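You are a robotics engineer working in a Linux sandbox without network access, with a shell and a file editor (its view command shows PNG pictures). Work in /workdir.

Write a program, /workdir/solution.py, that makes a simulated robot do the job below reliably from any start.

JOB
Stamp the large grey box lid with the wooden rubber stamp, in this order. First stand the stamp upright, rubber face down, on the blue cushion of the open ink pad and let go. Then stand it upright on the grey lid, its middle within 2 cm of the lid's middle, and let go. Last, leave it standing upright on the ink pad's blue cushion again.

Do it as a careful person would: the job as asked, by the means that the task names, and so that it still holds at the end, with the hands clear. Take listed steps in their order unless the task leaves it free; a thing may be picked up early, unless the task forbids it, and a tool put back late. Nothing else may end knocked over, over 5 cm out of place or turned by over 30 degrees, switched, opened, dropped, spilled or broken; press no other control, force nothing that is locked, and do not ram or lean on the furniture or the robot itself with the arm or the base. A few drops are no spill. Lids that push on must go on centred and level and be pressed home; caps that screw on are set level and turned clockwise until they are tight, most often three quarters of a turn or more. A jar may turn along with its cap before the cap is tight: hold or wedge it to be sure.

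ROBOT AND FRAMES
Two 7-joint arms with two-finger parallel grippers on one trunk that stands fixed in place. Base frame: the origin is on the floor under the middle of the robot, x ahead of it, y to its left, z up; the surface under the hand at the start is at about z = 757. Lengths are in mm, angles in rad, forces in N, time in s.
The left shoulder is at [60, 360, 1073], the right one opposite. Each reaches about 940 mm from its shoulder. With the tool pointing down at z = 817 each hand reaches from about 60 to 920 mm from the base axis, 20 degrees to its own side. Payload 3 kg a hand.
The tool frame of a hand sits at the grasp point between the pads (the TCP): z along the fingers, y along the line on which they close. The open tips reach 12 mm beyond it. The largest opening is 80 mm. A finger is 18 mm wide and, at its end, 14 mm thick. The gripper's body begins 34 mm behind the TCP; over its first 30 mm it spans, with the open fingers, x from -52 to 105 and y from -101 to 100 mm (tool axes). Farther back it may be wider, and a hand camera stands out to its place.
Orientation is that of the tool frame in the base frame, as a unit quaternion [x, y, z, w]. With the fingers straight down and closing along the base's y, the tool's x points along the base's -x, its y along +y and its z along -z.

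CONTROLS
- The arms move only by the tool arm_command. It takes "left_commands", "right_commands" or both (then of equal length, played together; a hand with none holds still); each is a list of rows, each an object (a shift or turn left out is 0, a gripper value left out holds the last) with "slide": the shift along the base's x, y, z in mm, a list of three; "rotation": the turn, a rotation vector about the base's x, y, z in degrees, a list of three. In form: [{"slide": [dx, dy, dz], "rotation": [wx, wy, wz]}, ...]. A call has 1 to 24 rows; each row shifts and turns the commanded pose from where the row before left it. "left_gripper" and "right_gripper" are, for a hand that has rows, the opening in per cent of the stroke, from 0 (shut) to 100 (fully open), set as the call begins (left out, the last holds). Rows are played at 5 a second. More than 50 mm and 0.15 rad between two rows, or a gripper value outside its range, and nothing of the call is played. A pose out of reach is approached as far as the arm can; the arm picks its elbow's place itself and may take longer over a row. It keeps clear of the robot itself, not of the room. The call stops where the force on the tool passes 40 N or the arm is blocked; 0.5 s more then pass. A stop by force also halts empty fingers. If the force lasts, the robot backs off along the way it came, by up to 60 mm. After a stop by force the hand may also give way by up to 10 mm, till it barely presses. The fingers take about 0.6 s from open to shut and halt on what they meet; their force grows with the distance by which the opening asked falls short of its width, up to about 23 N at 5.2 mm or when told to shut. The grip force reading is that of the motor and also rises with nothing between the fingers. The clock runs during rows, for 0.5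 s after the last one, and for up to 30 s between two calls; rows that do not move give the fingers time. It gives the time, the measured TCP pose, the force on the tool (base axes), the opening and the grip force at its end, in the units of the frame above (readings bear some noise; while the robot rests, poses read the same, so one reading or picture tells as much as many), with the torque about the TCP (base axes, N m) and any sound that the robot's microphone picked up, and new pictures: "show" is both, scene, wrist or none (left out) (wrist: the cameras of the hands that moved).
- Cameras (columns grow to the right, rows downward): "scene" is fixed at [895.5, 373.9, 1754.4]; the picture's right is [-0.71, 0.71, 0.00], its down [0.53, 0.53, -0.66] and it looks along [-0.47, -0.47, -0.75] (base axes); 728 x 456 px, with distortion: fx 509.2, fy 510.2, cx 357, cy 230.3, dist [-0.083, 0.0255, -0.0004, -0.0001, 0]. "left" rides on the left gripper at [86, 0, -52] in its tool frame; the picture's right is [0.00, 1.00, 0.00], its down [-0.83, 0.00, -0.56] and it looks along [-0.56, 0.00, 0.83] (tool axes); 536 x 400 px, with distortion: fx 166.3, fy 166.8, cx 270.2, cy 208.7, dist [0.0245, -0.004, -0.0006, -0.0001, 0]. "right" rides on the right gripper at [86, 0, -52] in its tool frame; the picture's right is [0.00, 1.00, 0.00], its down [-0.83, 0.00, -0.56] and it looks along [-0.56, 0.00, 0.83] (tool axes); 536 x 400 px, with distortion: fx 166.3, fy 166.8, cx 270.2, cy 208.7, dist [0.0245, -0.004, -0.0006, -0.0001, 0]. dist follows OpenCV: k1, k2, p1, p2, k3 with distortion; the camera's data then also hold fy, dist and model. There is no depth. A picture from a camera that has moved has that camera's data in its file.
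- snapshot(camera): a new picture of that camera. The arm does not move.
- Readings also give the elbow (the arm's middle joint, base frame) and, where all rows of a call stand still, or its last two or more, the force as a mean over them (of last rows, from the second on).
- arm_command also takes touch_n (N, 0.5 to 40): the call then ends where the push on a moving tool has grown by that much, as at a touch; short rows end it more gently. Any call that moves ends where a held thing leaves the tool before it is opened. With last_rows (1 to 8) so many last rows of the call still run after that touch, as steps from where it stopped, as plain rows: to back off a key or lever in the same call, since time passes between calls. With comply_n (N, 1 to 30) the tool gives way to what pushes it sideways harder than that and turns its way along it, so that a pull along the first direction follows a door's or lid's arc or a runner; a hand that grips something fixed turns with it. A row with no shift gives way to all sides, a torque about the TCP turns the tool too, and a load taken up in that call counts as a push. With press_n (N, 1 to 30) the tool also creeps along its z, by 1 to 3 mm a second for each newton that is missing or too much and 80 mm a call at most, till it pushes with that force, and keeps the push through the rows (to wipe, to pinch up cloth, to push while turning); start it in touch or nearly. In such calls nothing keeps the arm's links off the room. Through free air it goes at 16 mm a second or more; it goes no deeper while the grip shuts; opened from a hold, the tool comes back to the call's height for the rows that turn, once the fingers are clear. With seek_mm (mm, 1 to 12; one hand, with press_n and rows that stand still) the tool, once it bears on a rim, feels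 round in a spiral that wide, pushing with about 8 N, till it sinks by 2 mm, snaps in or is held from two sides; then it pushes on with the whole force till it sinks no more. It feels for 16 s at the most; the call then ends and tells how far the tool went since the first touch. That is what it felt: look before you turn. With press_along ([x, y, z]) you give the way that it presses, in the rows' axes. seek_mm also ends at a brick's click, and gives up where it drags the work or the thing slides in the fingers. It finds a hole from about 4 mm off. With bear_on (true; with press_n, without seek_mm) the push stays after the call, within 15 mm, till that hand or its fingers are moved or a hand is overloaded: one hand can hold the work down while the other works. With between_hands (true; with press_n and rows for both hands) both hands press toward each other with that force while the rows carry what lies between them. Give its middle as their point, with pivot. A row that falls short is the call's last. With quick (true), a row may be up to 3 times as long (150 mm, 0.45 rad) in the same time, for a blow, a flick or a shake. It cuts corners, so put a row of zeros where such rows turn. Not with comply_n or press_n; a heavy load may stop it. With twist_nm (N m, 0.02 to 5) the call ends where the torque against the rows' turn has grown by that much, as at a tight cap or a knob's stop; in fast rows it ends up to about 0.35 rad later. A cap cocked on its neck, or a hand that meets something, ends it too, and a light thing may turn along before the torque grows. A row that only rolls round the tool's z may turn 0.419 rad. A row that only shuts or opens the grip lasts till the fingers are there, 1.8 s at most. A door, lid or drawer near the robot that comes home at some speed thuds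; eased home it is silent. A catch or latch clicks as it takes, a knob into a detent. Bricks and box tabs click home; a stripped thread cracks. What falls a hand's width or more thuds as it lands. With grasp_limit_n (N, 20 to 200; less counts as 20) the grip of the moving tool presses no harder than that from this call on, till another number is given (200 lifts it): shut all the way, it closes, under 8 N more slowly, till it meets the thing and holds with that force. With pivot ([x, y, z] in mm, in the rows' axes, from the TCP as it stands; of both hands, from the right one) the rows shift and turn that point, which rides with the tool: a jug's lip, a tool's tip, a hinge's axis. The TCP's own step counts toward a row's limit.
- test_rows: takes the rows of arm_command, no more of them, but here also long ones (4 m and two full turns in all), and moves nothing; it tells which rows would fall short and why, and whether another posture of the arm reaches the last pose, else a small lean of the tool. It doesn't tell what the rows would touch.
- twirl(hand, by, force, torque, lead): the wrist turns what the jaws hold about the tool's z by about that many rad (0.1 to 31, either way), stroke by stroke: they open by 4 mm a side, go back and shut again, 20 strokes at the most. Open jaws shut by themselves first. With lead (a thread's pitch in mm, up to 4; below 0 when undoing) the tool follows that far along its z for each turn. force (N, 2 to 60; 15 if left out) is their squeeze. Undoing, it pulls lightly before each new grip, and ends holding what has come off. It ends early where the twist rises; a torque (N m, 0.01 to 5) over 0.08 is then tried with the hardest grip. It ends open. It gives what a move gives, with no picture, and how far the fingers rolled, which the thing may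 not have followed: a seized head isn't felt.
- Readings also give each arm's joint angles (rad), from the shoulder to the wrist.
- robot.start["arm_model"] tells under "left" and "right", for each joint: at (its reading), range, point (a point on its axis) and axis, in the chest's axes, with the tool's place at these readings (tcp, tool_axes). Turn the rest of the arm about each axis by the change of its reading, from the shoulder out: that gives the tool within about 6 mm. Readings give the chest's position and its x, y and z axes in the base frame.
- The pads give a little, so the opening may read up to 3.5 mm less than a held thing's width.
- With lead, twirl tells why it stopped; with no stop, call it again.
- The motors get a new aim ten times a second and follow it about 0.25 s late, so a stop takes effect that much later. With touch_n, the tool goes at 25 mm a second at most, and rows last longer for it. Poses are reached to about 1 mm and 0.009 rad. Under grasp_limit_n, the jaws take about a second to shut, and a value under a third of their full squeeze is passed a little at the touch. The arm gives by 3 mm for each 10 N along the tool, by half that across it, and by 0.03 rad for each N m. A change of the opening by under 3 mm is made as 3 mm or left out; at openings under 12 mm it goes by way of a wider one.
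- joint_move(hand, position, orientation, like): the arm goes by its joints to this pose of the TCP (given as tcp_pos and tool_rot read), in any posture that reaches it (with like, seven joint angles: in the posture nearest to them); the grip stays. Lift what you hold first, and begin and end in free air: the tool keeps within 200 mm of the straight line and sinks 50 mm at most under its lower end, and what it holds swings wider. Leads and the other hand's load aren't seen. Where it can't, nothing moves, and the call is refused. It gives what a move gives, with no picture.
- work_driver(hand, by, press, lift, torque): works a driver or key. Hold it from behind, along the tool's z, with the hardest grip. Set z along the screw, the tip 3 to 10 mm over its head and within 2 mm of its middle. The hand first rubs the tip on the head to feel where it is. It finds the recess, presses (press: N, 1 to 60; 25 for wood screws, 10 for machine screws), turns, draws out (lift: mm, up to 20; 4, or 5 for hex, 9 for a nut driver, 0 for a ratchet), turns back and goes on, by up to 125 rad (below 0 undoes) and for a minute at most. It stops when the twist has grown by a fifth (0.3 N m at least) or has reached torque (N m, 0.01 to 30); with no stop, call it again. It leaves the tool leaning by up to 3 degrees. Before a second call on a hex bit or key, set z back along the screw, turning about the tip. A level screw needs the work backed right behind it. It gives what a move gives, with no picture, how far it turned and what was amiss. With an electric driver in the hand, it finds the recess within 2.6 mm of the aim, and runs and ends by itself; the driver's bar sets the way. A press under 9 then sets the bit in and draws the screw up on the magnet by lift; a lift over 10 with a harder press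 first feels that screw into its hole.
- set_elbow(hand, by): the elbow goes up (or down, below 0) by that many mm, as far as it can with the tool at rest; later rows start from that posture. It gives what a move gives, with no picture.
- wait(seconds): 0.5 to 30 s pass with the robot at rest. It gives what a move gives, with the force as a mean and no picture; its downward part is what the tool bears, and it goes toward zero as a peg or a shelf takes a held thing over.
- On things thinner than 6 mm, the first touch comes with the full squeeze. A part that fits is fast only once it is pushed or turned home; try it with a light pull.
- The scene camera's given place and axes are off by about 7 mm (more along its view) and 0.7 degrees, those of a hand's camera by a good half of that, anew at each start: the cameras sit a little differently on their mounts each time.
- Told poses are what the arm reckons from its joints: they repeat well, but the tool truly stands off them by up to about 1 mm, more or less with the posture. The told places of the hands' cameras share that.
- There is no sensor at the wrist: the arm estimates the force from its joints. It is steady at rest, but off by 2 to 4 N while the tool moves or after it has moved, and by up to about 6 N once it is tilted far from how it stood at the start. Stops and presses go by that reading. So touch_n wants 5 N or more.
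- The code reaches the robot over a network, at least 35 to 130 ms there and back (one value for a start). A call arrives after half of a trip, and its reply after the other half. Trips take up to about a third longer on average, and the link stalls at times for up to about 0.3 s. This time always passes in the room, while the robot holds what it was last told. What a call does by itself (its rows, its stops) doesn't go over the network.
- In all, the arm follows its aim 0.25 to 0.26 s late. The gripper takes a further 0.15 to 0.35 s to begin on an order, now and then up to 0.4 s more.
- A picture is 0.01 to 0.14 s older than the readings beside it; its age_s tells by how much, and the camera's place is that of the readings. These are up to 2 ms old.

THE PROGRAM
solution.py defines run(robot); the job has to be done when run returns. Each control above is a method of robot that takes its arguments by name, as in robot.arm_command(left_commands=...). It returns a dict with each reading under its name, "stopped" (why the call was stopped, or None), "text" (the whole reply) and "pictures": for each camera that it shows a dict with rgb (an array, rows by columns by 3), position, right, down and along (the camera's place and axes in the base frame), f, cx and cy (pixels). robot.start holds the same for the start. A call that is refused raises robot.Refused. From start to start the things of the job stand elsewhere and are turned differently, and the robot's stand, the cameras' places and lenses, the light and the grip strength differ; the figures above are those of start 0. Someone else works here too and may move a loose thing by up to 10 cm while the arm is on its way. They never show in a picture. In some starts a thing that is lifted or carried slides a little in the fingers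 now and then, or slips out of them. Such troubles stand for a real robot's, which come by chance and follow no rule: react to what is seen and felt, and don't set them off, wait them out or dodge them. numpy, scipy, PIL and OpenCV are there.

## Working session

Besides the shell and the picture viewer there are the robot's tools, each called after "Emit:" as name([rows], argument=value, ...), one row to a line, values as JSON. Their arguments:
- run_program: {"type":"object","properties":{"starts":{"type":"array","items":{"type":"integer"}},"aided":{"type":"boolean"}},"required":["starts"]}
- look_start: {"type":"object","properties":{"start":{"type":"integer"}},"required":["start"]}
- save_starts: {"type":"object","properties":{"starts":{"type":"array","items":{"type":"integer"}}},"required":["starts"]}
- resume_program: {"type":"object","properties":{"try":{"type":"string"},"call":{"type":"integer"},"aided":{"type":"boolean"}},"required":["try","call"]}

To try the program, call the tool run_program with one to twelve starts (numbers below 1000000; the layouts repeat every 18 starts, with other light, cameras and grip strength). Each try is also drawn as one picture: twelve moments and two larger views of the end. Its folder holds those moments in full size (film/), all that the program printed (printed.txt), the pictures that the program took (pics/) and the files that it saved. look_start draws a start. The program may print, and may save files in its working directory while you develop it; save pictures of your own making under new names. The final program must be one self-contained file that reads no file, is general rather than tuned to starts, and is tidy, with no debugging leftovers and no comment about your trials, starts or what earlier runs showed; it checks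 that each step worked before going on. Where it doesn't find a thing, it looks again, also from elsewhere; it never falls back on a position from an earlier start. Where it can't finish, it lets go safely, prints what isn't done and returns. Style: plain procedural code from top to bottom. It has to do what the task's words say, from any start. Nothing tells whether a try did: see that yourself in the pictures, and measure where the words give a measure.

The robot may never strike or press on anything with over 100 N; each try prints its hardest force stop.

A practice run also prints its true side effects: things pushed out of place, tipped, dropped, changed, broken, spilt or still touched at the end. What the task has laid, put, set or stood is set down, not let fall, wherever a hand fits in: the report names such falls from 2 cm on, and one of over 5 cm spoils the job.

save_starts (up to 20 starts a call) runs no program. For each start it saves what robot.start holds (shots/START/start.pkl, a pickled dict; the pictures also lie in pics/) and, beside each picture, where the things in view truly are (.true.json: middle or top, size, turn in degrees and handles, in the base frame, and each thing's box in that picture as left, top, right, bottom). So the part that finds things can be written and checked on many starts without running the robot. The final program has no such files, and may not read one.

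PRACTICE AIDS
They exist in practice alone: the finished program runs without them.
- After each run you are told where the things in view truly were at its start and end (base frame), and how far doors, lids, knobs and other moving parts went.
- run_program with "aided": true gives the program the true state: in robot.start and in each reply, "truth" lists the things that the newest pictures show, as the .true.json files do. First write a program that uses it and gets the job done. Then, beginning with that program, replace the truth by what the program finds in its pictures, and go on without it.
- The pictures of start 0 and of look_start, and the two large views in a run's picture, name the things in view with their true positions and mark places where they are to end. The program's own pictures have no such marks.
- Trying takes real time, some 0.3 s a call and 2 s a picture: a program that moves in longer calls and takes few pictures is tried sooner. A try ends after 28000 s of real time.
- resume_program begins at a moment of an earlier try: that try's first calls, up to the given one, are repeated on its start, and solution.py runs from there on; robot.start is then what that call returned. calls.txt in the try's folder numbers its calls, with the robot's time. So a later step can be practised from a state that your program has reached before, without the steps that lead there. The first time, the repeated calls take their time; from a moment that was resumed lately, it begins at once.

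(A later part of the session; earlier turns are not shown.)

```bash
cd /workdir && cat mk.sh && cat rep.sh && wc -l src/*.py && cat src/a_head.py src/b_shapes.py src/c_camera.py
```

```text
#!/bin/sh
# mk.sh [extra dev files] : builds solution.py (final when no extras)
cd /workdir; cat src/[a-g]_*.py > vis.py; cat vis.py "$@" > solution.py; python3 -c "import solution"
#!/bin/sh
# rep.sh RUN : compact event report
for d in runs/$1_start*; do echo "== $d refusals $(grep -c can_reach $d/out.txt)"; grep -E "HARNESS|stands_on|pick_up False|SLID|MOVED|SHORT|left the|!!|survey False" $d/out.txt | sed -E 's/ +/ /g; s/\.[0-9]?([] ,])/\1/g; s/\([0-9.]+s\)//' | cut -c1-${2:-130}; done
   56 src/a_head.py
  100 src/b_shapes.py
  201 src/c_camera.py
  197 src/d_find.py
  152 src/e_move.py
  170 src/f_plan.py
  132 src/g_main.py
 1008 total
"""Ink the rubber stamp, stamp the middle of the grey lid, and stand the stamp back on the pad.

Lengths are in mm and angles in degrees. The pose of a thing or of a tool is a
pair (position, Rotation) in the base frame. The stamp's origin is the middle of
its knob, the pad's the middle of its cushion, the lid's the middle of its face.
A stance is a tool pose as six numbers: x, y, z, heading, lean and side lean,
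where a lean above 0 points the fingers along the heading and lowers the camera.
"""
from contextlib import suppress
from itertools import combinations, product

import cv2
import numpy as np
from scipy.optimize import least_squares
from scipy.spatial.transform import Rotation

# The robot.
HANDS = ("left", "right")
OTHER = {"left": "right", "right": "left"}
SIDE = {"left": 1, "right": -1}
SHOULDER = {"left": np.array([60.0, 360, 1073]), "right": np.array([60.0, -360, 1073])}
ARM_LENGTH, WRIST_OFFSET, WRIST_BACK = 718.5, 88.0, 207.0
FULL_OPENING = 80.0
FINGERS_DOWN = Rotation.from_quat([0, 1, 0, 0])
UP = np.array([0.0, 0, 1])

# The table and the things. Other goods stand beyond CLUTTER_X and to the right of CLUTTER_Y.
CLOTH_Z = 760.0
TABLE_X, TABLE_Y = (280, 1080), (-640, 640)
CLUTTER_X, CLUTTER_Y = 900.0, -520.0
CUSHION_HALF, CUSHION_HEIGHT = np.array([50.0, 31]), 14.0
CASE_HALF = np.array([55.0, 36])
LID_HALF, LID_CORNER, LID_HEIGHT = np.array([200.0, 150]), 42.0, 19.0
KNOB_HEIGHT = 61.0
WAYS_TO_REST = [Rotation.from_euler(axis, angle, degrees=True)
                for axis, angle in (("x", 0), ("x", 89), ("x", -89), ("y", 108), ("y", -108))]

# Stances high over the table: to set out from, to watch the other hand from, and to survey from.
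READY = {"left": (560, 200, 1080, 0, 0, 0), "right": (560, -250, 1060, 0, 0, 0)}
READY_JOINTS = {"left": [0.3, -0.07, 0, 2.13, 0, 1.08, 0.3], "right": [0.2, -0.09, 0, 2.2, 0, 1.04, 0.2]}
WATCH = {"left": (450, 600, 1090, -60, 25, 0), "right": (420, -620, 1110, 55, 25, 0)}
SURVEY = {"left": [READY["left"], (650, 180, 1060, 45, 5, 0), (540, 220, 1000, -15, 25, 0),
                   (600, 330, 1060, -70, 5, 0)],
          "right": [READY["right"], (600, -220, 1040, -45, 5, 0), (560, -260, 970, 10, 25, 0),
                    (600, -370, 1040, 70, 5, 0)]}
FREE_AIR_Z, TRAVEL_Z = 885.0, 950.0

# Ways to take the stamp: how far below the knob's middle, how far short of it, the opening, and a cost.
GRIPS = [(13, 0, 60, 0), (0, 0, 44, 15), (0, 6, 40, 30), (31, 0, 30, 40)]
LEANS = (-54, -46, -38, -28, -15, 0, 10, 20, 28, 36, 42, 46, 50)
RELEASE_OPENING = 60.0
CARRY_GAP, CARRY_HEIGHT = 12.0, 21.0
LID_TOLERANCE = 17.0
TRIES = 10


# ---------------------------------------------------------------- shapes

def box(xs, ys, zs):
    return np.array(list(product(xs, ys, zs)), float)


def rounded_slab(half, corner, heights):
    """Outline points of a rectangle with round corners, at each of the heights."""
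    arc = np.radians([0, 22.5, 45, 67.5, 90])
    quarter = np.c_[np.cos(arc), np.sin(arc)] * corner + half - corner
    return np.array([[sx * x, sy * y, z] for x, y in quarter
                     for sx, sy, z in product((-1, 1), (-1, 1), heights)])


def lathe(profile):
    """Points of a turned body, from (height, radius) pairs."""
    around = np.radians(np.arange(0, 360, 22.5))
    return np.array([[r * np.cos(a), r * np.sin(a), z] for z, r in profile for a in around])


FOOT = -KNOB_HEIGHT * UP
RUBBER = box((-29, 29), (-13.5, 13.5), (0, 7)) + FOOT
BLOCK = rounded_slab(np.array([30, 14.3]), 3, (7, 15.3)) + FOOT
LABEL = box((-25.2, 25.2), (-14.3,), (6.5, 13.7)) + FOOT
NECK = lathe([(15.3, 8.9), (34, 5.7)]) + FOOT
KNOB = lathe([(34, 5.7), (52, 12.1), (58, 14.5), (64, 14.7), (70, 12.3), (74, 6), (75.2, 1)]) + FOOT
STAMP = np.vstack([RUBBER, BLOCK, KNOB])
CUSHION = box((-CUSHION_HALF[0], CUSHION_HALF[0]), (-CUSHION_HALF[1], CUSHION_HALF[1]), (0,))
LID = rounded_slab(LID_HALF, LID_CORNER, (-11, 4))
HAND_BODY = box((-22, 22), (-101, 101), (-34, -100))
HAND_BOX = box((-52, -22), (-25, 25), (-44, -100))
HAND_CAMERA = np.vstack([box((x,), (-22, 22), (z,)) for x, z in ((74, -62), (97, -47), (108, -64), (87, -80))])
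HAND_WRIST = box((-52, 52), (-52, 52), (-100, -290))


def fingers(opening):
    """The corner points of the two fingers in the tool frame."""
    inner = opening / 2
    one = np.vstack([box((-9, 9), (inner, inner + 14), (12,)),
                     box((-11, 11), (inner, inner + 30), (-34,))])
    return [one, one * [1, -1, 1]]


def placed(pose, points):
    return pose[0] + pose[1].apply(points)


def local(pose, points):
    return pose[1].inv().apply(points - pose[0])


def carried(pose, start, end):
    """Where a pose gets to when it rides on something that goes from start to end."""
    return placed(end, local(start, pose[0])), end[1] * start[1].inv() * pose[1]


def apart(one, other, points):
    """The farthest that any of a thing's points moves between two poses."""
    return np.linalg.norm(placed(one, points) - placed(other, points), axis=-1).max()


def turn(degrees):
    return Rotation.from_rotvec(np.multiply.outer(degrees, UP), degrees=True)


def bearing(vector):
    return np.degrees(np.arctan2(vector[..., 1], vector[..., 0]))


def wrap(angle):
    return (angle + 180) % 360 - 180


def yaw_of(rotation):
    return bearing(rotation.apply([1, 0, 0]))


def tilt_of(rotation):
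    return np.degrees(np.arccos(np.clip(rotation.apply(UP)[2], -1, 1)))


def outside(points, half, corner=0.0):
    """How far points lie outside a rectangle with round corners; below 0 inside."""
    over = np.abs(points[..., :2]) - half + corner
    return np.linalg.norm(np.maximum(over, 0), axis=-1) + np.minimum(over.max(-1), 0) - corner


def ground(job, points, margin=0.0):
    """The height of what lies under the points (cloth, pad or lid), widened by a margin."""
    points = np.atleast_2d(points)
    on_pad, on_lid = local(job["pad"], points), local(job["lid"], points)
    case = outside(on_pad, CASE_HALF) < margin
    cushion = outside(on_pad, CUSHION_HALF) < -margin
    cover = outside(on_pad - [0, 2 * CASE_HALF[1], 0], CASE_HALF) < margin
    off_lid = outside(on_lid, LID_HALF, LID_CORNER)
    return job["cloth"] + np.select(
        [off_lid < -30 - margin, off_lid < margin, cushion, case, cover],
        [LID_HEIGHT, LID_HEIGHT + 4.5, CUSHION_HEIGHT, CUSHION_HEIGHT + 2, 6])


# ---------------------------------------------------------------- cameras

def camera_of(picture, mount):
    """A picture's camera, corrected by the mount's shift and turn (in its own axes)."""
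    axes = np.array([picture["right"], picture["down"], picture["along"]], float)
    return {"eye": np.array(picture["position"]) + mount[:3] @ axes,
            "axes": Rotation.from_rotvec(mount[3:], degrees=True).as_matrix() @ axes,
            "lens": np.array([[picture["f"], 0, picture["cx"]],
                              [0, picture.get("fy", picture["f"]), picture["cy"]], [0, 0, 1]]),
            "dist": np.array(picture.get("dist", np.zeros(5)), float),
            "size": np.array(picture["rgb"].shape[1::-1])}


def depth_in(view, points):
    return (points - view["eye"]) @ view["axes"][2]


def project(view, points):
    """Pixels of points. Beyond the picture's corners the distortion is held constant."""
    seen = (points - view["eye"]) @ view["axes"].T
    flat = seen[..., :2] / np.maximum(seen[..., 2:], 2.0)
    focal, centre = np.diag(view["lens"])[:2], view["lens"][:2, 2]
    r2 = np.minimum((flat ** 2).sum(-1, keepdims=True), 0.3 * ((view["size"] / focal) ** 2).sum())
    k1, k2, p1, p2, k3 = view["dist"]
    skew = np.array([p2, p1])
    gain = 1 + r2 * (k1 + r2 * (k2 + r2 * k3)) + 2 * (np.clip(flat, -2, 2) @ skew)[..., None]
    return (flat * gain + r2 * skew) * focal + centre


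def to_plane(view, pixels, height):
    flat = cv2.undistortPoints(pixels.reshape(-1, 1, 2), view["lens"], view["dist"])[:, 0]
    rays = np.c_[flat, np.ones(len(flat))] @ view["axes"]
    return view["eye"] + rays * (height - view["eye"][2]) / rays[:, 2:]


def fill_hull(canvas, pixels, value):
    hull = cv2.convexHull(np.round(np.clip(pixels, -2e4, 2e4) * 16).astype(np.int32))
    cv2.fillConvexPoly(canvas, hull, value, shift=4)


def tool_of(readings, hand):
    return np.array(readings[hand + "_tcp_pos"], float), Rotation.from_quat(readings[hand + "_tool_rot"])


def clear_of_robot(view, seeing_hand, readings):
    """1 for each pixel that the robot's own hands and arms don't cover."""
    clear = np.ones(view["size"][::-1], np.uint8)
    joint = box((-65, 65), (-65, 65), (-65, 65))
    for hand in HANDS:
        tool = tool_of(readings, hand)
        parts = [placed(tool, part) for part in fingers(readings[hand + "_grip_width"]) + [HAND_BODY]]
        if hand != seeing_hand:
            elbow = joint + readings[hand + "_elbow"]
            parts += [placed(tool, part) for part in (HAND_BOX, HAND_CAMERA, HAND_WRIST)]
            parts += [np.vstack([elbow, joint + end]) for end in (SHOULDER[hand], placed(tool, -WRIST_BACK * UP))]
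        for part in parts:
            depth = depth_in(view, part)
            if depth.min() > 0 or (hand == seeing_hand and depth.max() > 0):
                fill_hull(clear, project(view, part), 0)
    return cv2.erode(clear, np.ones((3, 3), np.uint8)).astype(np.float32)


def ramp(value, zero, one):
    return np.clip((value - zero) / (one - zero), 0, 1)


def tints_of(rgb):
    """For each pixel, how much redder than green and how much greener than blue it is (as logarithms)."""
    return -np.diff(np.log(cv2.GaussianBlur(rgb.astype(np.float32), (0, 0), 0.7) + 4))


def colour_maps(rgb, cast, steep):
    """For each thing, how much each pixel has its colour, and how far that pixel can be trusted.

    In a deep shadow the wood loses its colour, and the cushion is as dark a blue as the cloth.
    Seen at a flat angle the cushion shines pale.
    """
    redder, yellower = np.moveaxis(tints_of(rgb) - np.float32(cast), -1, 0)
    blue = cv2.GaussianBlur(rgb[..., 2].astype(np.float32), (0, 0), 0.7) + 4
    light = blue / np.percentile(blue[::4, ::4], 90)
    colourful = np.hypot(redder, yellower)
    wood = np.minimum.reduce([ramp(yellower, 0.16, 0.26), ramp(redder, -0.03, 0.03),
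                              ramp(yellower - 0.7 * redder, 0.01, 0.08), ramp(yellower - 1.8 * redder, 0.37, 0.27)])
    lit_cushion = np.minimum.reduce([ramp(-yellower, 0.22, 0.36), ramp(light, 0.35, 0.6),
                                     ramp(0.7 * redder - yellower, 0.10, 0.18)])
    cushion = np.maximum(lit_cushion, ramp(-yellower, 0.40, 0.48))
    colours = {"stamp": wood, "pad": cushion,
               "lid": ramp(colourful, 0.085, 0.04) * ramp(light, 0.15, 0.3),
               "cover": ramp(colourful, 0.15, 0.08) * ramp(light, 0.8, 0.5)}
    dark_brown = (1 - wood) * ramp(yellower + redder, -0.05, 0.05) * ramp(light, 0.3, 0.2)
    dark_blue = (1 - cushion) * ramp(-yellower, 0.15, 0.25) * ramp(light, 0.7, 0.5)
    beside_stamp = 1 - cv2.dilate(wood, np.ones((5, 5), np.uint8))
    trust = {"stamp": 1 - 0.9 * dark_brown,
             "pad": beside_stamp * (steep > 0.47) * (1 - 0.93 * dark_blue),
             "lid": beside_stamp * (steep > 0.2)}
    return colours, trust


def steepness(view):
    """For each pixel, the sine of the angle at which it looks down."""
    columns, rows = np.meshgrid(*map(np.arange, view["size"]))
    rays = np.dstack([columns, rows, np.ones_like(rows)]) @ np.linalg.inv(view["lens"]).T
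    return -(rays @ view["axes"][:, 2]) / np.linalg.norm(rays, axis=-1)


def view_of(job, shot):
    """Everything that is needed to measure in a shot: its camera, colours and clear pixels."""
    view = camera_of(shot["picture"], job["mounts"][shot["hand"]])
    view["colours"], view["trust"] = colour_maps(shot["picture"]["rgb"], job["casts"][shot["hand"]], steepness(view))
    view["clear"] = clear_of_robot(view, shot["hand"], shot["readings"])
    return view


def table_grid(step, height):
    x, y = np.meshgrid(np.arange(*TABLE_X, step, dtype=float), np.arange(*TABLE_Y, step, dtype=float))
    return np.stack([x, y, np.full_like(x, height)], -1)


def from_above(view, image, grid):
    """An image laid out on a table grid, and how many clear pixels span each cell."""
    pixels = project(view, grid).astype(np.float32)
    along_y, along_x = np.gradient(pixels, axis=(0, 1))
    detail = np.sqrt(np.abs(along_x[..., 0] * along_y[..., 1] - along_x[..., 1] * along_y[..., 0]))
    clear = cv2.remap(view["clear"], pixels, None, cv2.INTER_NEAREST) * (depth_in(view, grid) > 20)
    return cv2.remap(image.astype(np.float32), pixels, None, cv2.INTER_LINEAR), detail * clear


def balance_colours(job, shots):
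    """Find each camera's colour cast: the commonest pale tint on the table is the lid's grey."""
    grid = table_grid(6, job["cloth"])[25:-25, 30:-20]
    edges = np.linspace(-0.2, 0.2, 81)
    counts = {hand: np.zeros((80, 80)) for hand in HANDS}
    for shot in shots:
        tints, detail = from_above(view_of(job, shot), tints_of(shot["picture"]["rgb"]), grid)
        counts[shot["hand"]] += np.histogram2d(*tints[detail > 0].T, bins=(edges, edges))[0]
    for hand, count in counts.items():
        if count.any():
            peak = np.unravel_index(cv2.GaussianBlur(count, (0, 0), 1.5).argmax(), count.shape)
            job["casts"][hand] = (edges[:-1] + edges[1:])[list(peak)] / 2


def match_cloth(job, shots, levels):
    """Pixels that show the same spot of the cloth's pattern, for each pair of shots."""
    step = 2
    grid = table_grid(step, job["cloth"])
    views = [view_of(job, shot) for shot in shots]
    tops, usable = [], []
    for shot, view in zip(shots, views):
        top, detail = from_above(view, cv2.cvtColor(shot["picture"]["rgb"], cv2.COLOR_RGB2GRAY), grid)
        top = np.log(top + 20)
        top = cv2.GaussianBlur(top, (0, 0), 1) - cv2.GaussianBlur(top, (0, 0), 8)
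        top /= np.sqrt(cv2.GaussianBlur(top * top, (0, 0), 10)) + 0.05
        tops.append(np.clip(128 + 50 * top, 0, 255).astype(np.uint8))
        usable.append(cv2.erode((detail > 0.5).astype(np.uint8), np.ones((25, 25), np.uint8)))
    matches = []
    for i, j in combinations(range(len(shots)), 2):
        first = cv2.goodFeaturesToTrack(tops[i], 80, 0.15, 10, mask=usable[i] & usable[j], blockSize=15)
        if first is None:
            continue
        second, found, error = cv2.calcOpticalFlowPyrLK(tops[i], tops[j], first, None,
                                                        winSize=(25, 25), maxLevel=levels)
        good = (found[:, 0] > 0) & (error[:, 0] < 14)
        if good.sum() >= 3:
            spots = [grid[0, 0] + step * np.c_[cells[good, 0], np.zeros(good.sum())] for cells in (first, second)]
            matches.append((i, j, project(views[i], spots[0]), project(views[j], spots[1])))
    return matches


def calibrate(job, shots):
    """Find how the cameras sit on their mounts, so that all shots agree about the cloth.

    Returns whether they then do.
    """
    spread = np.r_[np.tile([4, 4, 7, 0.4, 0.4, 0.4], 2), 0.3]

    def adopt(scaled):
        values = scaled * spread
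        job["mounts"] = dict(zip(HANDS, values[:-1].reshape(-1, 6)))
        job["cloth"] = CLOTH_Z + values[-1]

    def gaps(scaled):
        adopt(scaled)
        views = [camera_of(shot["picture"], job["mounts"][shot["hand"]]) for shot in shots]
        return np.concatenate([(to_plane(views[i], a, job["cloth"]) - to_plane(views[j], b, job["cloth"]))[:, :2]
                               for i, j, a, b in matches]).ravel()

    def misfit(scaled, tolerance):
        gap = gaps(scaled) / tolerance
        return np.r_[0.5 * np.sign(gap) * np.sqrt(np.log1p(gap ** 2)), scaled]

    best = np.zeros(len(spread))
    for levels, tolerance in ((2, 3.0), (1, 1.0)):
        adopt(best)
        matches = match_cloth(job, shots, levels)
        if not matches:
            return False
        best = least_squares(misfit, best, args=(tolerance,), max_nfev=20).x
    left_over = np.abs(gaps(best))
    return len(left_over) > 300 and np.median(left_over) < 1.0
```

```bash
cd /workdir && cat src/d_find.py src/e_move.py
```

```text
# ---------------------------------------------------------------- finding the things

LOOSELY = (10, 10, 10, 8, 8, 15)


def parts_of(name, eye):
    """A thing's convex parts from far to near, each with whether it has the thing's colour."""
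    if name != "stamp":
        return [(CUSHION if name == "pad" else LID, True)]
    block = [(BLOCK, True)] + ([(LABEL, False)] if eye[1] < LABEL[0, 1] else [])
    parts = [[(RUBBER, False)], block, [(NECK, True), (KNOB, True)]]
    return sum(parts if eye[2] > RUBBER[:, 2].max() else parts[::-1], [])


def patch_of(name, pose, view):
    """The piece of a view around a thing, shrunk to a handy size; None if it is out of view."""
    points = placed(pose, np.vstack([part for part, _ in parts_of(name, UP)]))
    if depth_in(view, points).max() < 20:
        return None
    pixels = np.clip(project(view, points), 0, view["size"])
    low, high = pixels.min(0), pixels.max(0)
    if (high - low).min() < 4:
        return None
    span = (high - low).max()
    low = np.maximum(low - 0.3 * span - 4, 0).astype(int)
    high = np.minimum(high + 0.3 * span + 4, view["size"]).astype(int)
    size = np.ceil((high - low) * min(1, 100 / span)).astype(int)
    window = np.s_[low[1]:high[1], low[0]:high[0]]
    clear = view["clear"][window] * view["trust"][name][window]
    return {"view": view, "low": low, "size": size, "zoom": size / (high - low), "span": min(span, 100),
            "seen": cv2.resize(view["colours"][name][window], size, interpolation=cv2.INTER_AREA),
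            "clear": cv2.resize(clear, size, interpolation=cv2.INTER_AREA)}


def draw(name, pose, patch):
    """How a thing at this pose would look in a patch."""
    fine = 4
    view = patch["view"]
    canvas = np.zeros(patch["size"][::-1] * fine, np.uint8)
    for part, coloured in parts_of(name, local(pose, view["eye"])):
        pixels = (project(view, placed(pose, part)) - patch["low"] + 0.5) * patch["zoom"] * fine - 0.5
        fill_hull(canvas, pixels, 255 if coloured else 0)
    return cv2.resize(canvas, patch["size"], interpolation=cv2.INTER_AREA).astype(np.float32) / 255


def patches_of(name, pose, views):
    return [patch for patch in (patch_of(name, pose, view) for view in views) if patch]


def agreement(name, pose, views):
    """From 0 to 1: how far the colour is seen inside the thing's outline and not just outside."""
    sums = np.zeros((2, 2))
    for patch in patches_of(name, pose, views):
        inside = draw(name, pose, patch)
        around = cv2.dilate(inside, np.ones((3, 3), np.uint8), iterations=2 + int(patch["span"] / 20)) - inside
        for row, zone in zip(sums, (inside, around)):
            row += (zone * patch["clear"] * patch["seen"]).sum(), (zone * patch["clear"]).sum()
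    inside, around = sums[:, 0] / (sums[:, 1] + 10)
    return inside - around


def nudged(pose, change):
    return pose[0] + change[:3], Rotation.from_rotvec(change[3:], degrees=True) * pose[1]


def fit(name, start, views, slack, blurs=(0.08, 0.03, 0.01)):
    """Move a thing's outline from a starting pose onto its colour in the views.

    slack tells how far it is expected to be off: shifts, then turns, along the base's axes.
    """
    slack = np.array(slack, float)
    free = np.flatnonzero(slack)
    probes = np.diag([3, 3, 3, 1, 1, 1] if name == "lid" else [0.7, 0.7, 0.7, 1.2, 1.2, 2])[free]
    change = np.zeros(6)

    def misfit(trial):
        pose = nudged(start, trial)
        images = [cv2.GaussianBlur((draw(name, pose, patch) - patch["seen"]) * patch["clear"],
                                   (0, 0), max(0.8, blur * patch["span"])).ravel() for patch in patches]
        return np.concatenate(images + [trial[free] / slack[free]])

    for blur in blurs:
        patches = patches_of(name, nudged(start, change), views)
        now = misfit(change)
        for _ in range(8):
            slopes = np.array([(misfit(change + probe) - misfit(change - probe)) / 2 for probe in probes])
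            step = np.linalg.solve(slopes @ slopes.T, -slopes @ now)
            step *= min(1, 15 / (np.abs(step).max() + 1e-9))
            after = misfit(change + step @ probes)
            if after @ after >= now @ now:
                break
            change, now = change + step @ probes, after
            if np.abs(step).max() < 0.3:
                break
    return nudged(start, change)


def merged_from_above(name, views, grid):
    """A colour map of the table from all views: 0.5 where seen, -0.5 where not, 0 where hidden."""
    total, weight = 0.0, 0.02
    for view in views:
        top, detail = from_above(view, np.dstack([view["colours"][name], view["trust"][name] > 0]), grid)
        share = top[..., 1] * np.minimum(detail, 4) ** 2
        total, weight = total + (top[..., 0] - 0.5) * share, weight + share
    return (total / weight).astype(np.float32)


def cover_share(pad, views):
    """From 0 to 1: how far the open cover's dark grey is seen on the pad's own +y side."""
    points = placed(pad, box(range(-40, 41, 8), range(56, 97, 8), (-10,)))
    seen, weight = 0.2, 0.5
    for view in views:
        pixels = project(view, points).astype(np.float32)[None]
        depth = depth_in(view, points)
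        clear = cv2.remap(view["clear"], pixels, None, cv2.INTER_NEAREST) * (depth > 20) * 1e4 / (depth ** 2 + 1e4)
        seen += (cv2.remap(view["colours"]["cover"], pixels, None, cv2.INTER_LINEAR) * clear).sum()
        weight += clear.sum()
    return seen / weight


def find_flat(job, name, views):
    """Search the whole table for the pad's cushion or the lid; None if it isn't seen."""
    step, half, height = (2, CUSHION_HALF, CUSHION_HEIGHT) if name == "pad" else (5, LID_HALF, LID_HEIGHT)
    grid = table_grid(step, job["cloth"] + height)
    top = merged_from_above(name, views, grid)
    reach = int(np.linalg.norm(half) / step) + 7
    cells = box(range(-reach, reach + 1), range(-reach, reach + 1), (0,))[:, [1, 0, 2]] * step
    best_score, best = -np.inf, None
    for yaw in range(0, 180, 6):
        off = outside(turn(-yaw).apply(cells), half, LID_CORNER * (name == "lid")).reshape(2 * reach + 1, -1)
        inside, around = off < 0, (off >= 0) & (off < 6 * step)
        score = cv2.filter2D(top, -1, inside / inside.sum() - around / around.sum(), borderType=cv2.BORDER_CONSTANT)
        if score.max() > best_score:
            best_score, best = score.max(), (grid.reshape(-1, 3)[score.argmax()], turn(yaw))
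    pose = fit(name, best, views, (20, 20, 0, 0, 0, 10), blurs=(0.03, 0.01))
    if name == "pad":
        pose = max(pose, (pose[0], turn(180) * pose[1]), key=lambda pad: cover_share(pad, views))
        if cover_share(pose, views) < 0.3:
            return None
    return pose if best_score > 0.3 and agreement(name, pose, views) > 0.45 else None


def follow_flat(job, name, views):
    """Note it if the pad or the lid has been moved. Returns whether it is seen where it is then noted."""
    fits = agreement(name, job[name], views)
    if fits > 0.7:
        found = fit(name, job[name], views, (10, 10, 0, 0, 0, 5), blurs=(0.03, 0.01))
    else:
        found = find_flat(job, name, views)
    gain, distance = (0.15, 5) if name == "pad" else (0.06, 12)
    if found and agreement(name, found, views) > max(0.7, fits + gain):
        if apart(found, job[name], CUSHION) > distance:
            job[name] = found
        return True
    return fits > 0.55


def gap_under(job, stamp, margin=0.0):
    points = placed(stamp, STAMP)
    return (points[:, 2] - ground(job, points, margin)).min()


def resting(job, middle, rotation):
    """The stamp, turned thus, as it rests on whatever lies under it."""
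    knob = middle - rotation.apply(FOOT / 2)
    return knob - gap_under(job, (knob, rotation), -3) * UP, rotation


def refit_stamp(job, guess, views):
    """Measure the stamp near a guess. Unless that fits far worse, it rests on the ground: squarely, where level."""
    free = fit("stamp", guess, views, LOOSELY)
    way = min(WAYS_TO_REST, key=lambda way: tilt_of(free[1] * way.inv()))
    twist = free[1] * way.inv()
    square = tilt_of(twist) < 20 and np.ptp(ground(job, placed(free, STAMP), -3)) < 5
    settled = resting(job, placed(free, FOOT / 2), turn(yaw_of(twist)) * way if square else free[1])
    settled = fit("stamp", settled, views, (20, 20, 0, 0, 0, 30))
    return free if agreement("stamp", free, views) > agreement("stamp", settled, views) + 0.2 else settled


def find_stamp(job, views, likely=()):
    """Search the whole table for the stamp, standing or lying; None if it isn't seen."""
    grid = table_grid(3, job["cloth"] + 28)
    wood = sum(np.minimum(detail, 3) * top for top, detail in (from_above(v, v["colours"]["stamp"], grid) for v in views))
    wood = cv2.GaussianBlur(wood, (0, 0), 7) - cv2.GaussianBlur(wood, (0, 0), 21)
    for _ in range(3):
        spot = grid.reshape(-1, 3)[wood.argmax()]
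        wood[np.linalg.norm(grid - spot, axis=-1) < 70] = 0
        guesses = [fit("stamp", resting(job, spot, turn(yaw) * way), views, (30, 30, 0, 0, 0, 30), blurs=(0.12,))
                   for way in WAYS_TO_REST for yaw in range(0, 360, 60)]
        guesses.sort(key=lambda pose: -agreement("stamp", pose, views))
        poses = [refit_stamp(job, guess, views) for guess in guesses[:5]]
        best = max([*poses, *likely], key=lambda pose: agreement("stamp", pose, views))
        if agreement("stamp", best, views) > 0.55:
            return best
    return None


# ---------------------------------------------------------------- moving and looking

def tool_at(stance):
    return stance[..., :3], Rotation.from_euler("ZYX", stance[..., 3:] * [1, -1, 1], degrees=True) * FINGERS_DOWN


def easy_heading(hand, position):
    """The heading that lies in the middle of what the wrist can roll to at a position."""
    return bearing(position - SHOULDER[hand]) - 45 * SIDE[hand]


def stance_for(hand, tool):
    angles = (tool[1] * FINGERS_DOWN.inv()).as_euler("ZYX", degrees=True) * [1, -1, 1]
    middle = easy_heading(hand, tool[0])
    angles[..., 0] = middle + wrap(angles[..., 0] - middle)
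    return np.concatenate([tool[0], angles], -1)


def stance_now(job, hand):
    return stance_for(hand, tool_of(job["readings"], hand))


def shifted(stance, shift):
    return np.concatenate([stance[..., :3] + shift, stance[..., 3:]], -1)


def backed_off(stance, distance):
    return shifted(stance, -distance * tool_at(stance)[1].apply(UP))


def raised_to(stance, height):
    return shifted(stance, max(0, height - stance[2]) * UP)


def steps(start, end, length, angle=8.0):
    """Even steps from one stance to another, without the first."""
    change = np.subtract(end, start)
    count = np.ceil(max(1, np.linalg.norm(change[:3]) / length, np.abs(change[3:]).sum() / angle))
    return np.linspace(start, end, int(count) + 1)[1:]


def rows_along(stances):
    positions, rotations = tool_at(np.array(stances))
    turns = (rotations[1:] * rotations[:-1].inv()).as_rotvec(degrees=True)
    return [{"slide": slide.tolist(), "rotation": rotation.tolist()}
            for slide, rotation in zip(np.diff(positions, axis=0), turns)]


def move(job, hand, waypoints, step=45.0, **options):
    """Move a hand through stances. Returns whether it got to the last one."""
    stances = [stance_now(job, hand)]
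    for waypoint in waypoints:
        stances.extend(steps(stances[-1], waypoint, step))
    rows = rows_along(stances)
    for first in range(0, len(rows), 24):
        job["readings"] = job["robot"].arm_command(**{hand + "_commands": rows[first:first + 24]}, **options)
        if job["readings"]["stopped"]:
            break
    return np.abs(stance_now(job, hand) - stances[-1]).max() < 4


def set_opening(job, hand, opening):
    job["readings"] = job["robot"].arm_command(**{hand + "_commands": [{}],
                                                  hand + "_gripper": 100 * opening / FULL_OPENING})
    job["shut"][hand] = opening == 0


def holds(job, hand):
    """Whether something keeps the fingers apart although they were told to shut."""
    return job["shut"][hand] and job["readings"][hand + "_grip_width"] > 6


def wound_up(job, hand):
    """Whether the upper arm or the forearm has turned far round about itself."""
    return np.abs(job["readings"][hand + "_joint angles"])[[2, 4]].max() > 0.9


def get_ready(job, hand):
    """Bring an empty hand to its ready stance; by the joints if the arm is wound up or caught at a joint's end."""
    arrived = move(job, hand, [READY[hand]])
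    if (wound_up(job, hand) or not arrived) and stance_now(job, hand)[2] > FREE_AIR_Z:
        position, rotation = tool_at(np.array(READY[hand], float))
        with suppress(job["robot"].Refused):
            job["readings"] = job["robot"].joint_move(
                hand=hand, position=position.tolist(), orientation=rotation.as_quat().tolist(), like=READY_JOINTS[hand])


def call_hand(job, hand):
    """Bring a hand over the table, after sending the other one aside to watch."""
    if job["hand"] != hand:
        get_ready(job, OTHER[hand])
        move(job, OTHER[hand], [WATCH[OTHER[hand]]])
    if job["hand"] != hand or (wound_up(job, hand) and not holds(job, hand)):
        get_ready(job, hand)
    job["hand"] = hand


def shoot(job, hand):
    picture = job["robot"].snapshot(camera=hand)["pictures"][hand]
    return {"hand": hand, "picture": picture, "readings": job["readings"]}


def look(job, hand):
    return view_of(job, shoot(job, hand))


def look_closer(job, hand, spot):
    """Bring the watching hand nearer to a spot for one look."""
    x, y = np.clip(spot[:2] + [0, 380 * SIDE[hand]], (450, -560), (700, 560))
    move(job, hand, [(x, y, WATCH[hand][2], -75 * SIDE[hand], 10, 0)])
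    view = look(job, hand)
    move(job, hand, [WATCH[hand]])
    return view


def survey(job):
    """Look over the whole table with both hands, from other places if need be, till all three things are found."""
    for shift in ((0, 0, 0), (70, 30, -20), (-90, -30, 20)):
        for hand in sorted(HANDS, key=lambda hand: hand != job["hand"]):
            get_ready(job, hand)
        job["hand"] = None
        shots = []
        for number, hand in product(range(4), HANDS):
            move(job, hand, [shifted(np.array(SURVEY[hand][number]), shift)])
            shots.append(shoot(job, hand))
        if not job["calibrated"]:
            job["calibrated"] = calibrate(job, shots)
            balance_colours(job, shots)
        views = [view_of(job, shot) for shot in shots]
        pad, lid = find_flat(job, "pad", views), find_flat(job, "lid", views)
        if pad and lid:
            job.update(pad=pad, lid=lid)
            job["stamp"] = find_stamp(job, views)
            if job["stamp"]:
                return True
    return False


def take_stock(job, hand, target):
    """Draw the empty hand back and find where the things are now. Returns whether they are found."""
    back = backed_off(stance_now(job, hand), 70)
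    move(job, hand, [back], step=25)
    views = [look(job, hand)]
    move(job, hand, [raised_to(back, TRAVEL_Z + 40)])
    views += [look(job, hand), look(job, OTHER[hand])]
    in_sight = {name: follow_flat(job, name, views[1:]) for name in ("pad", "lid")}
    job["stamp"] = refit_stamp(job, job["stamp"], views[:2])
    if tilt_of(job["stamp"][1]) > 10 or agreement("stamp", job["stamp"], views[1:2]) < 0.7:
        job["stamp"] = find_stamp(job, views[1:], [job["stamp"]])
    return (in_sight[target] and job["stamp"] is not None) or survey(job)
```

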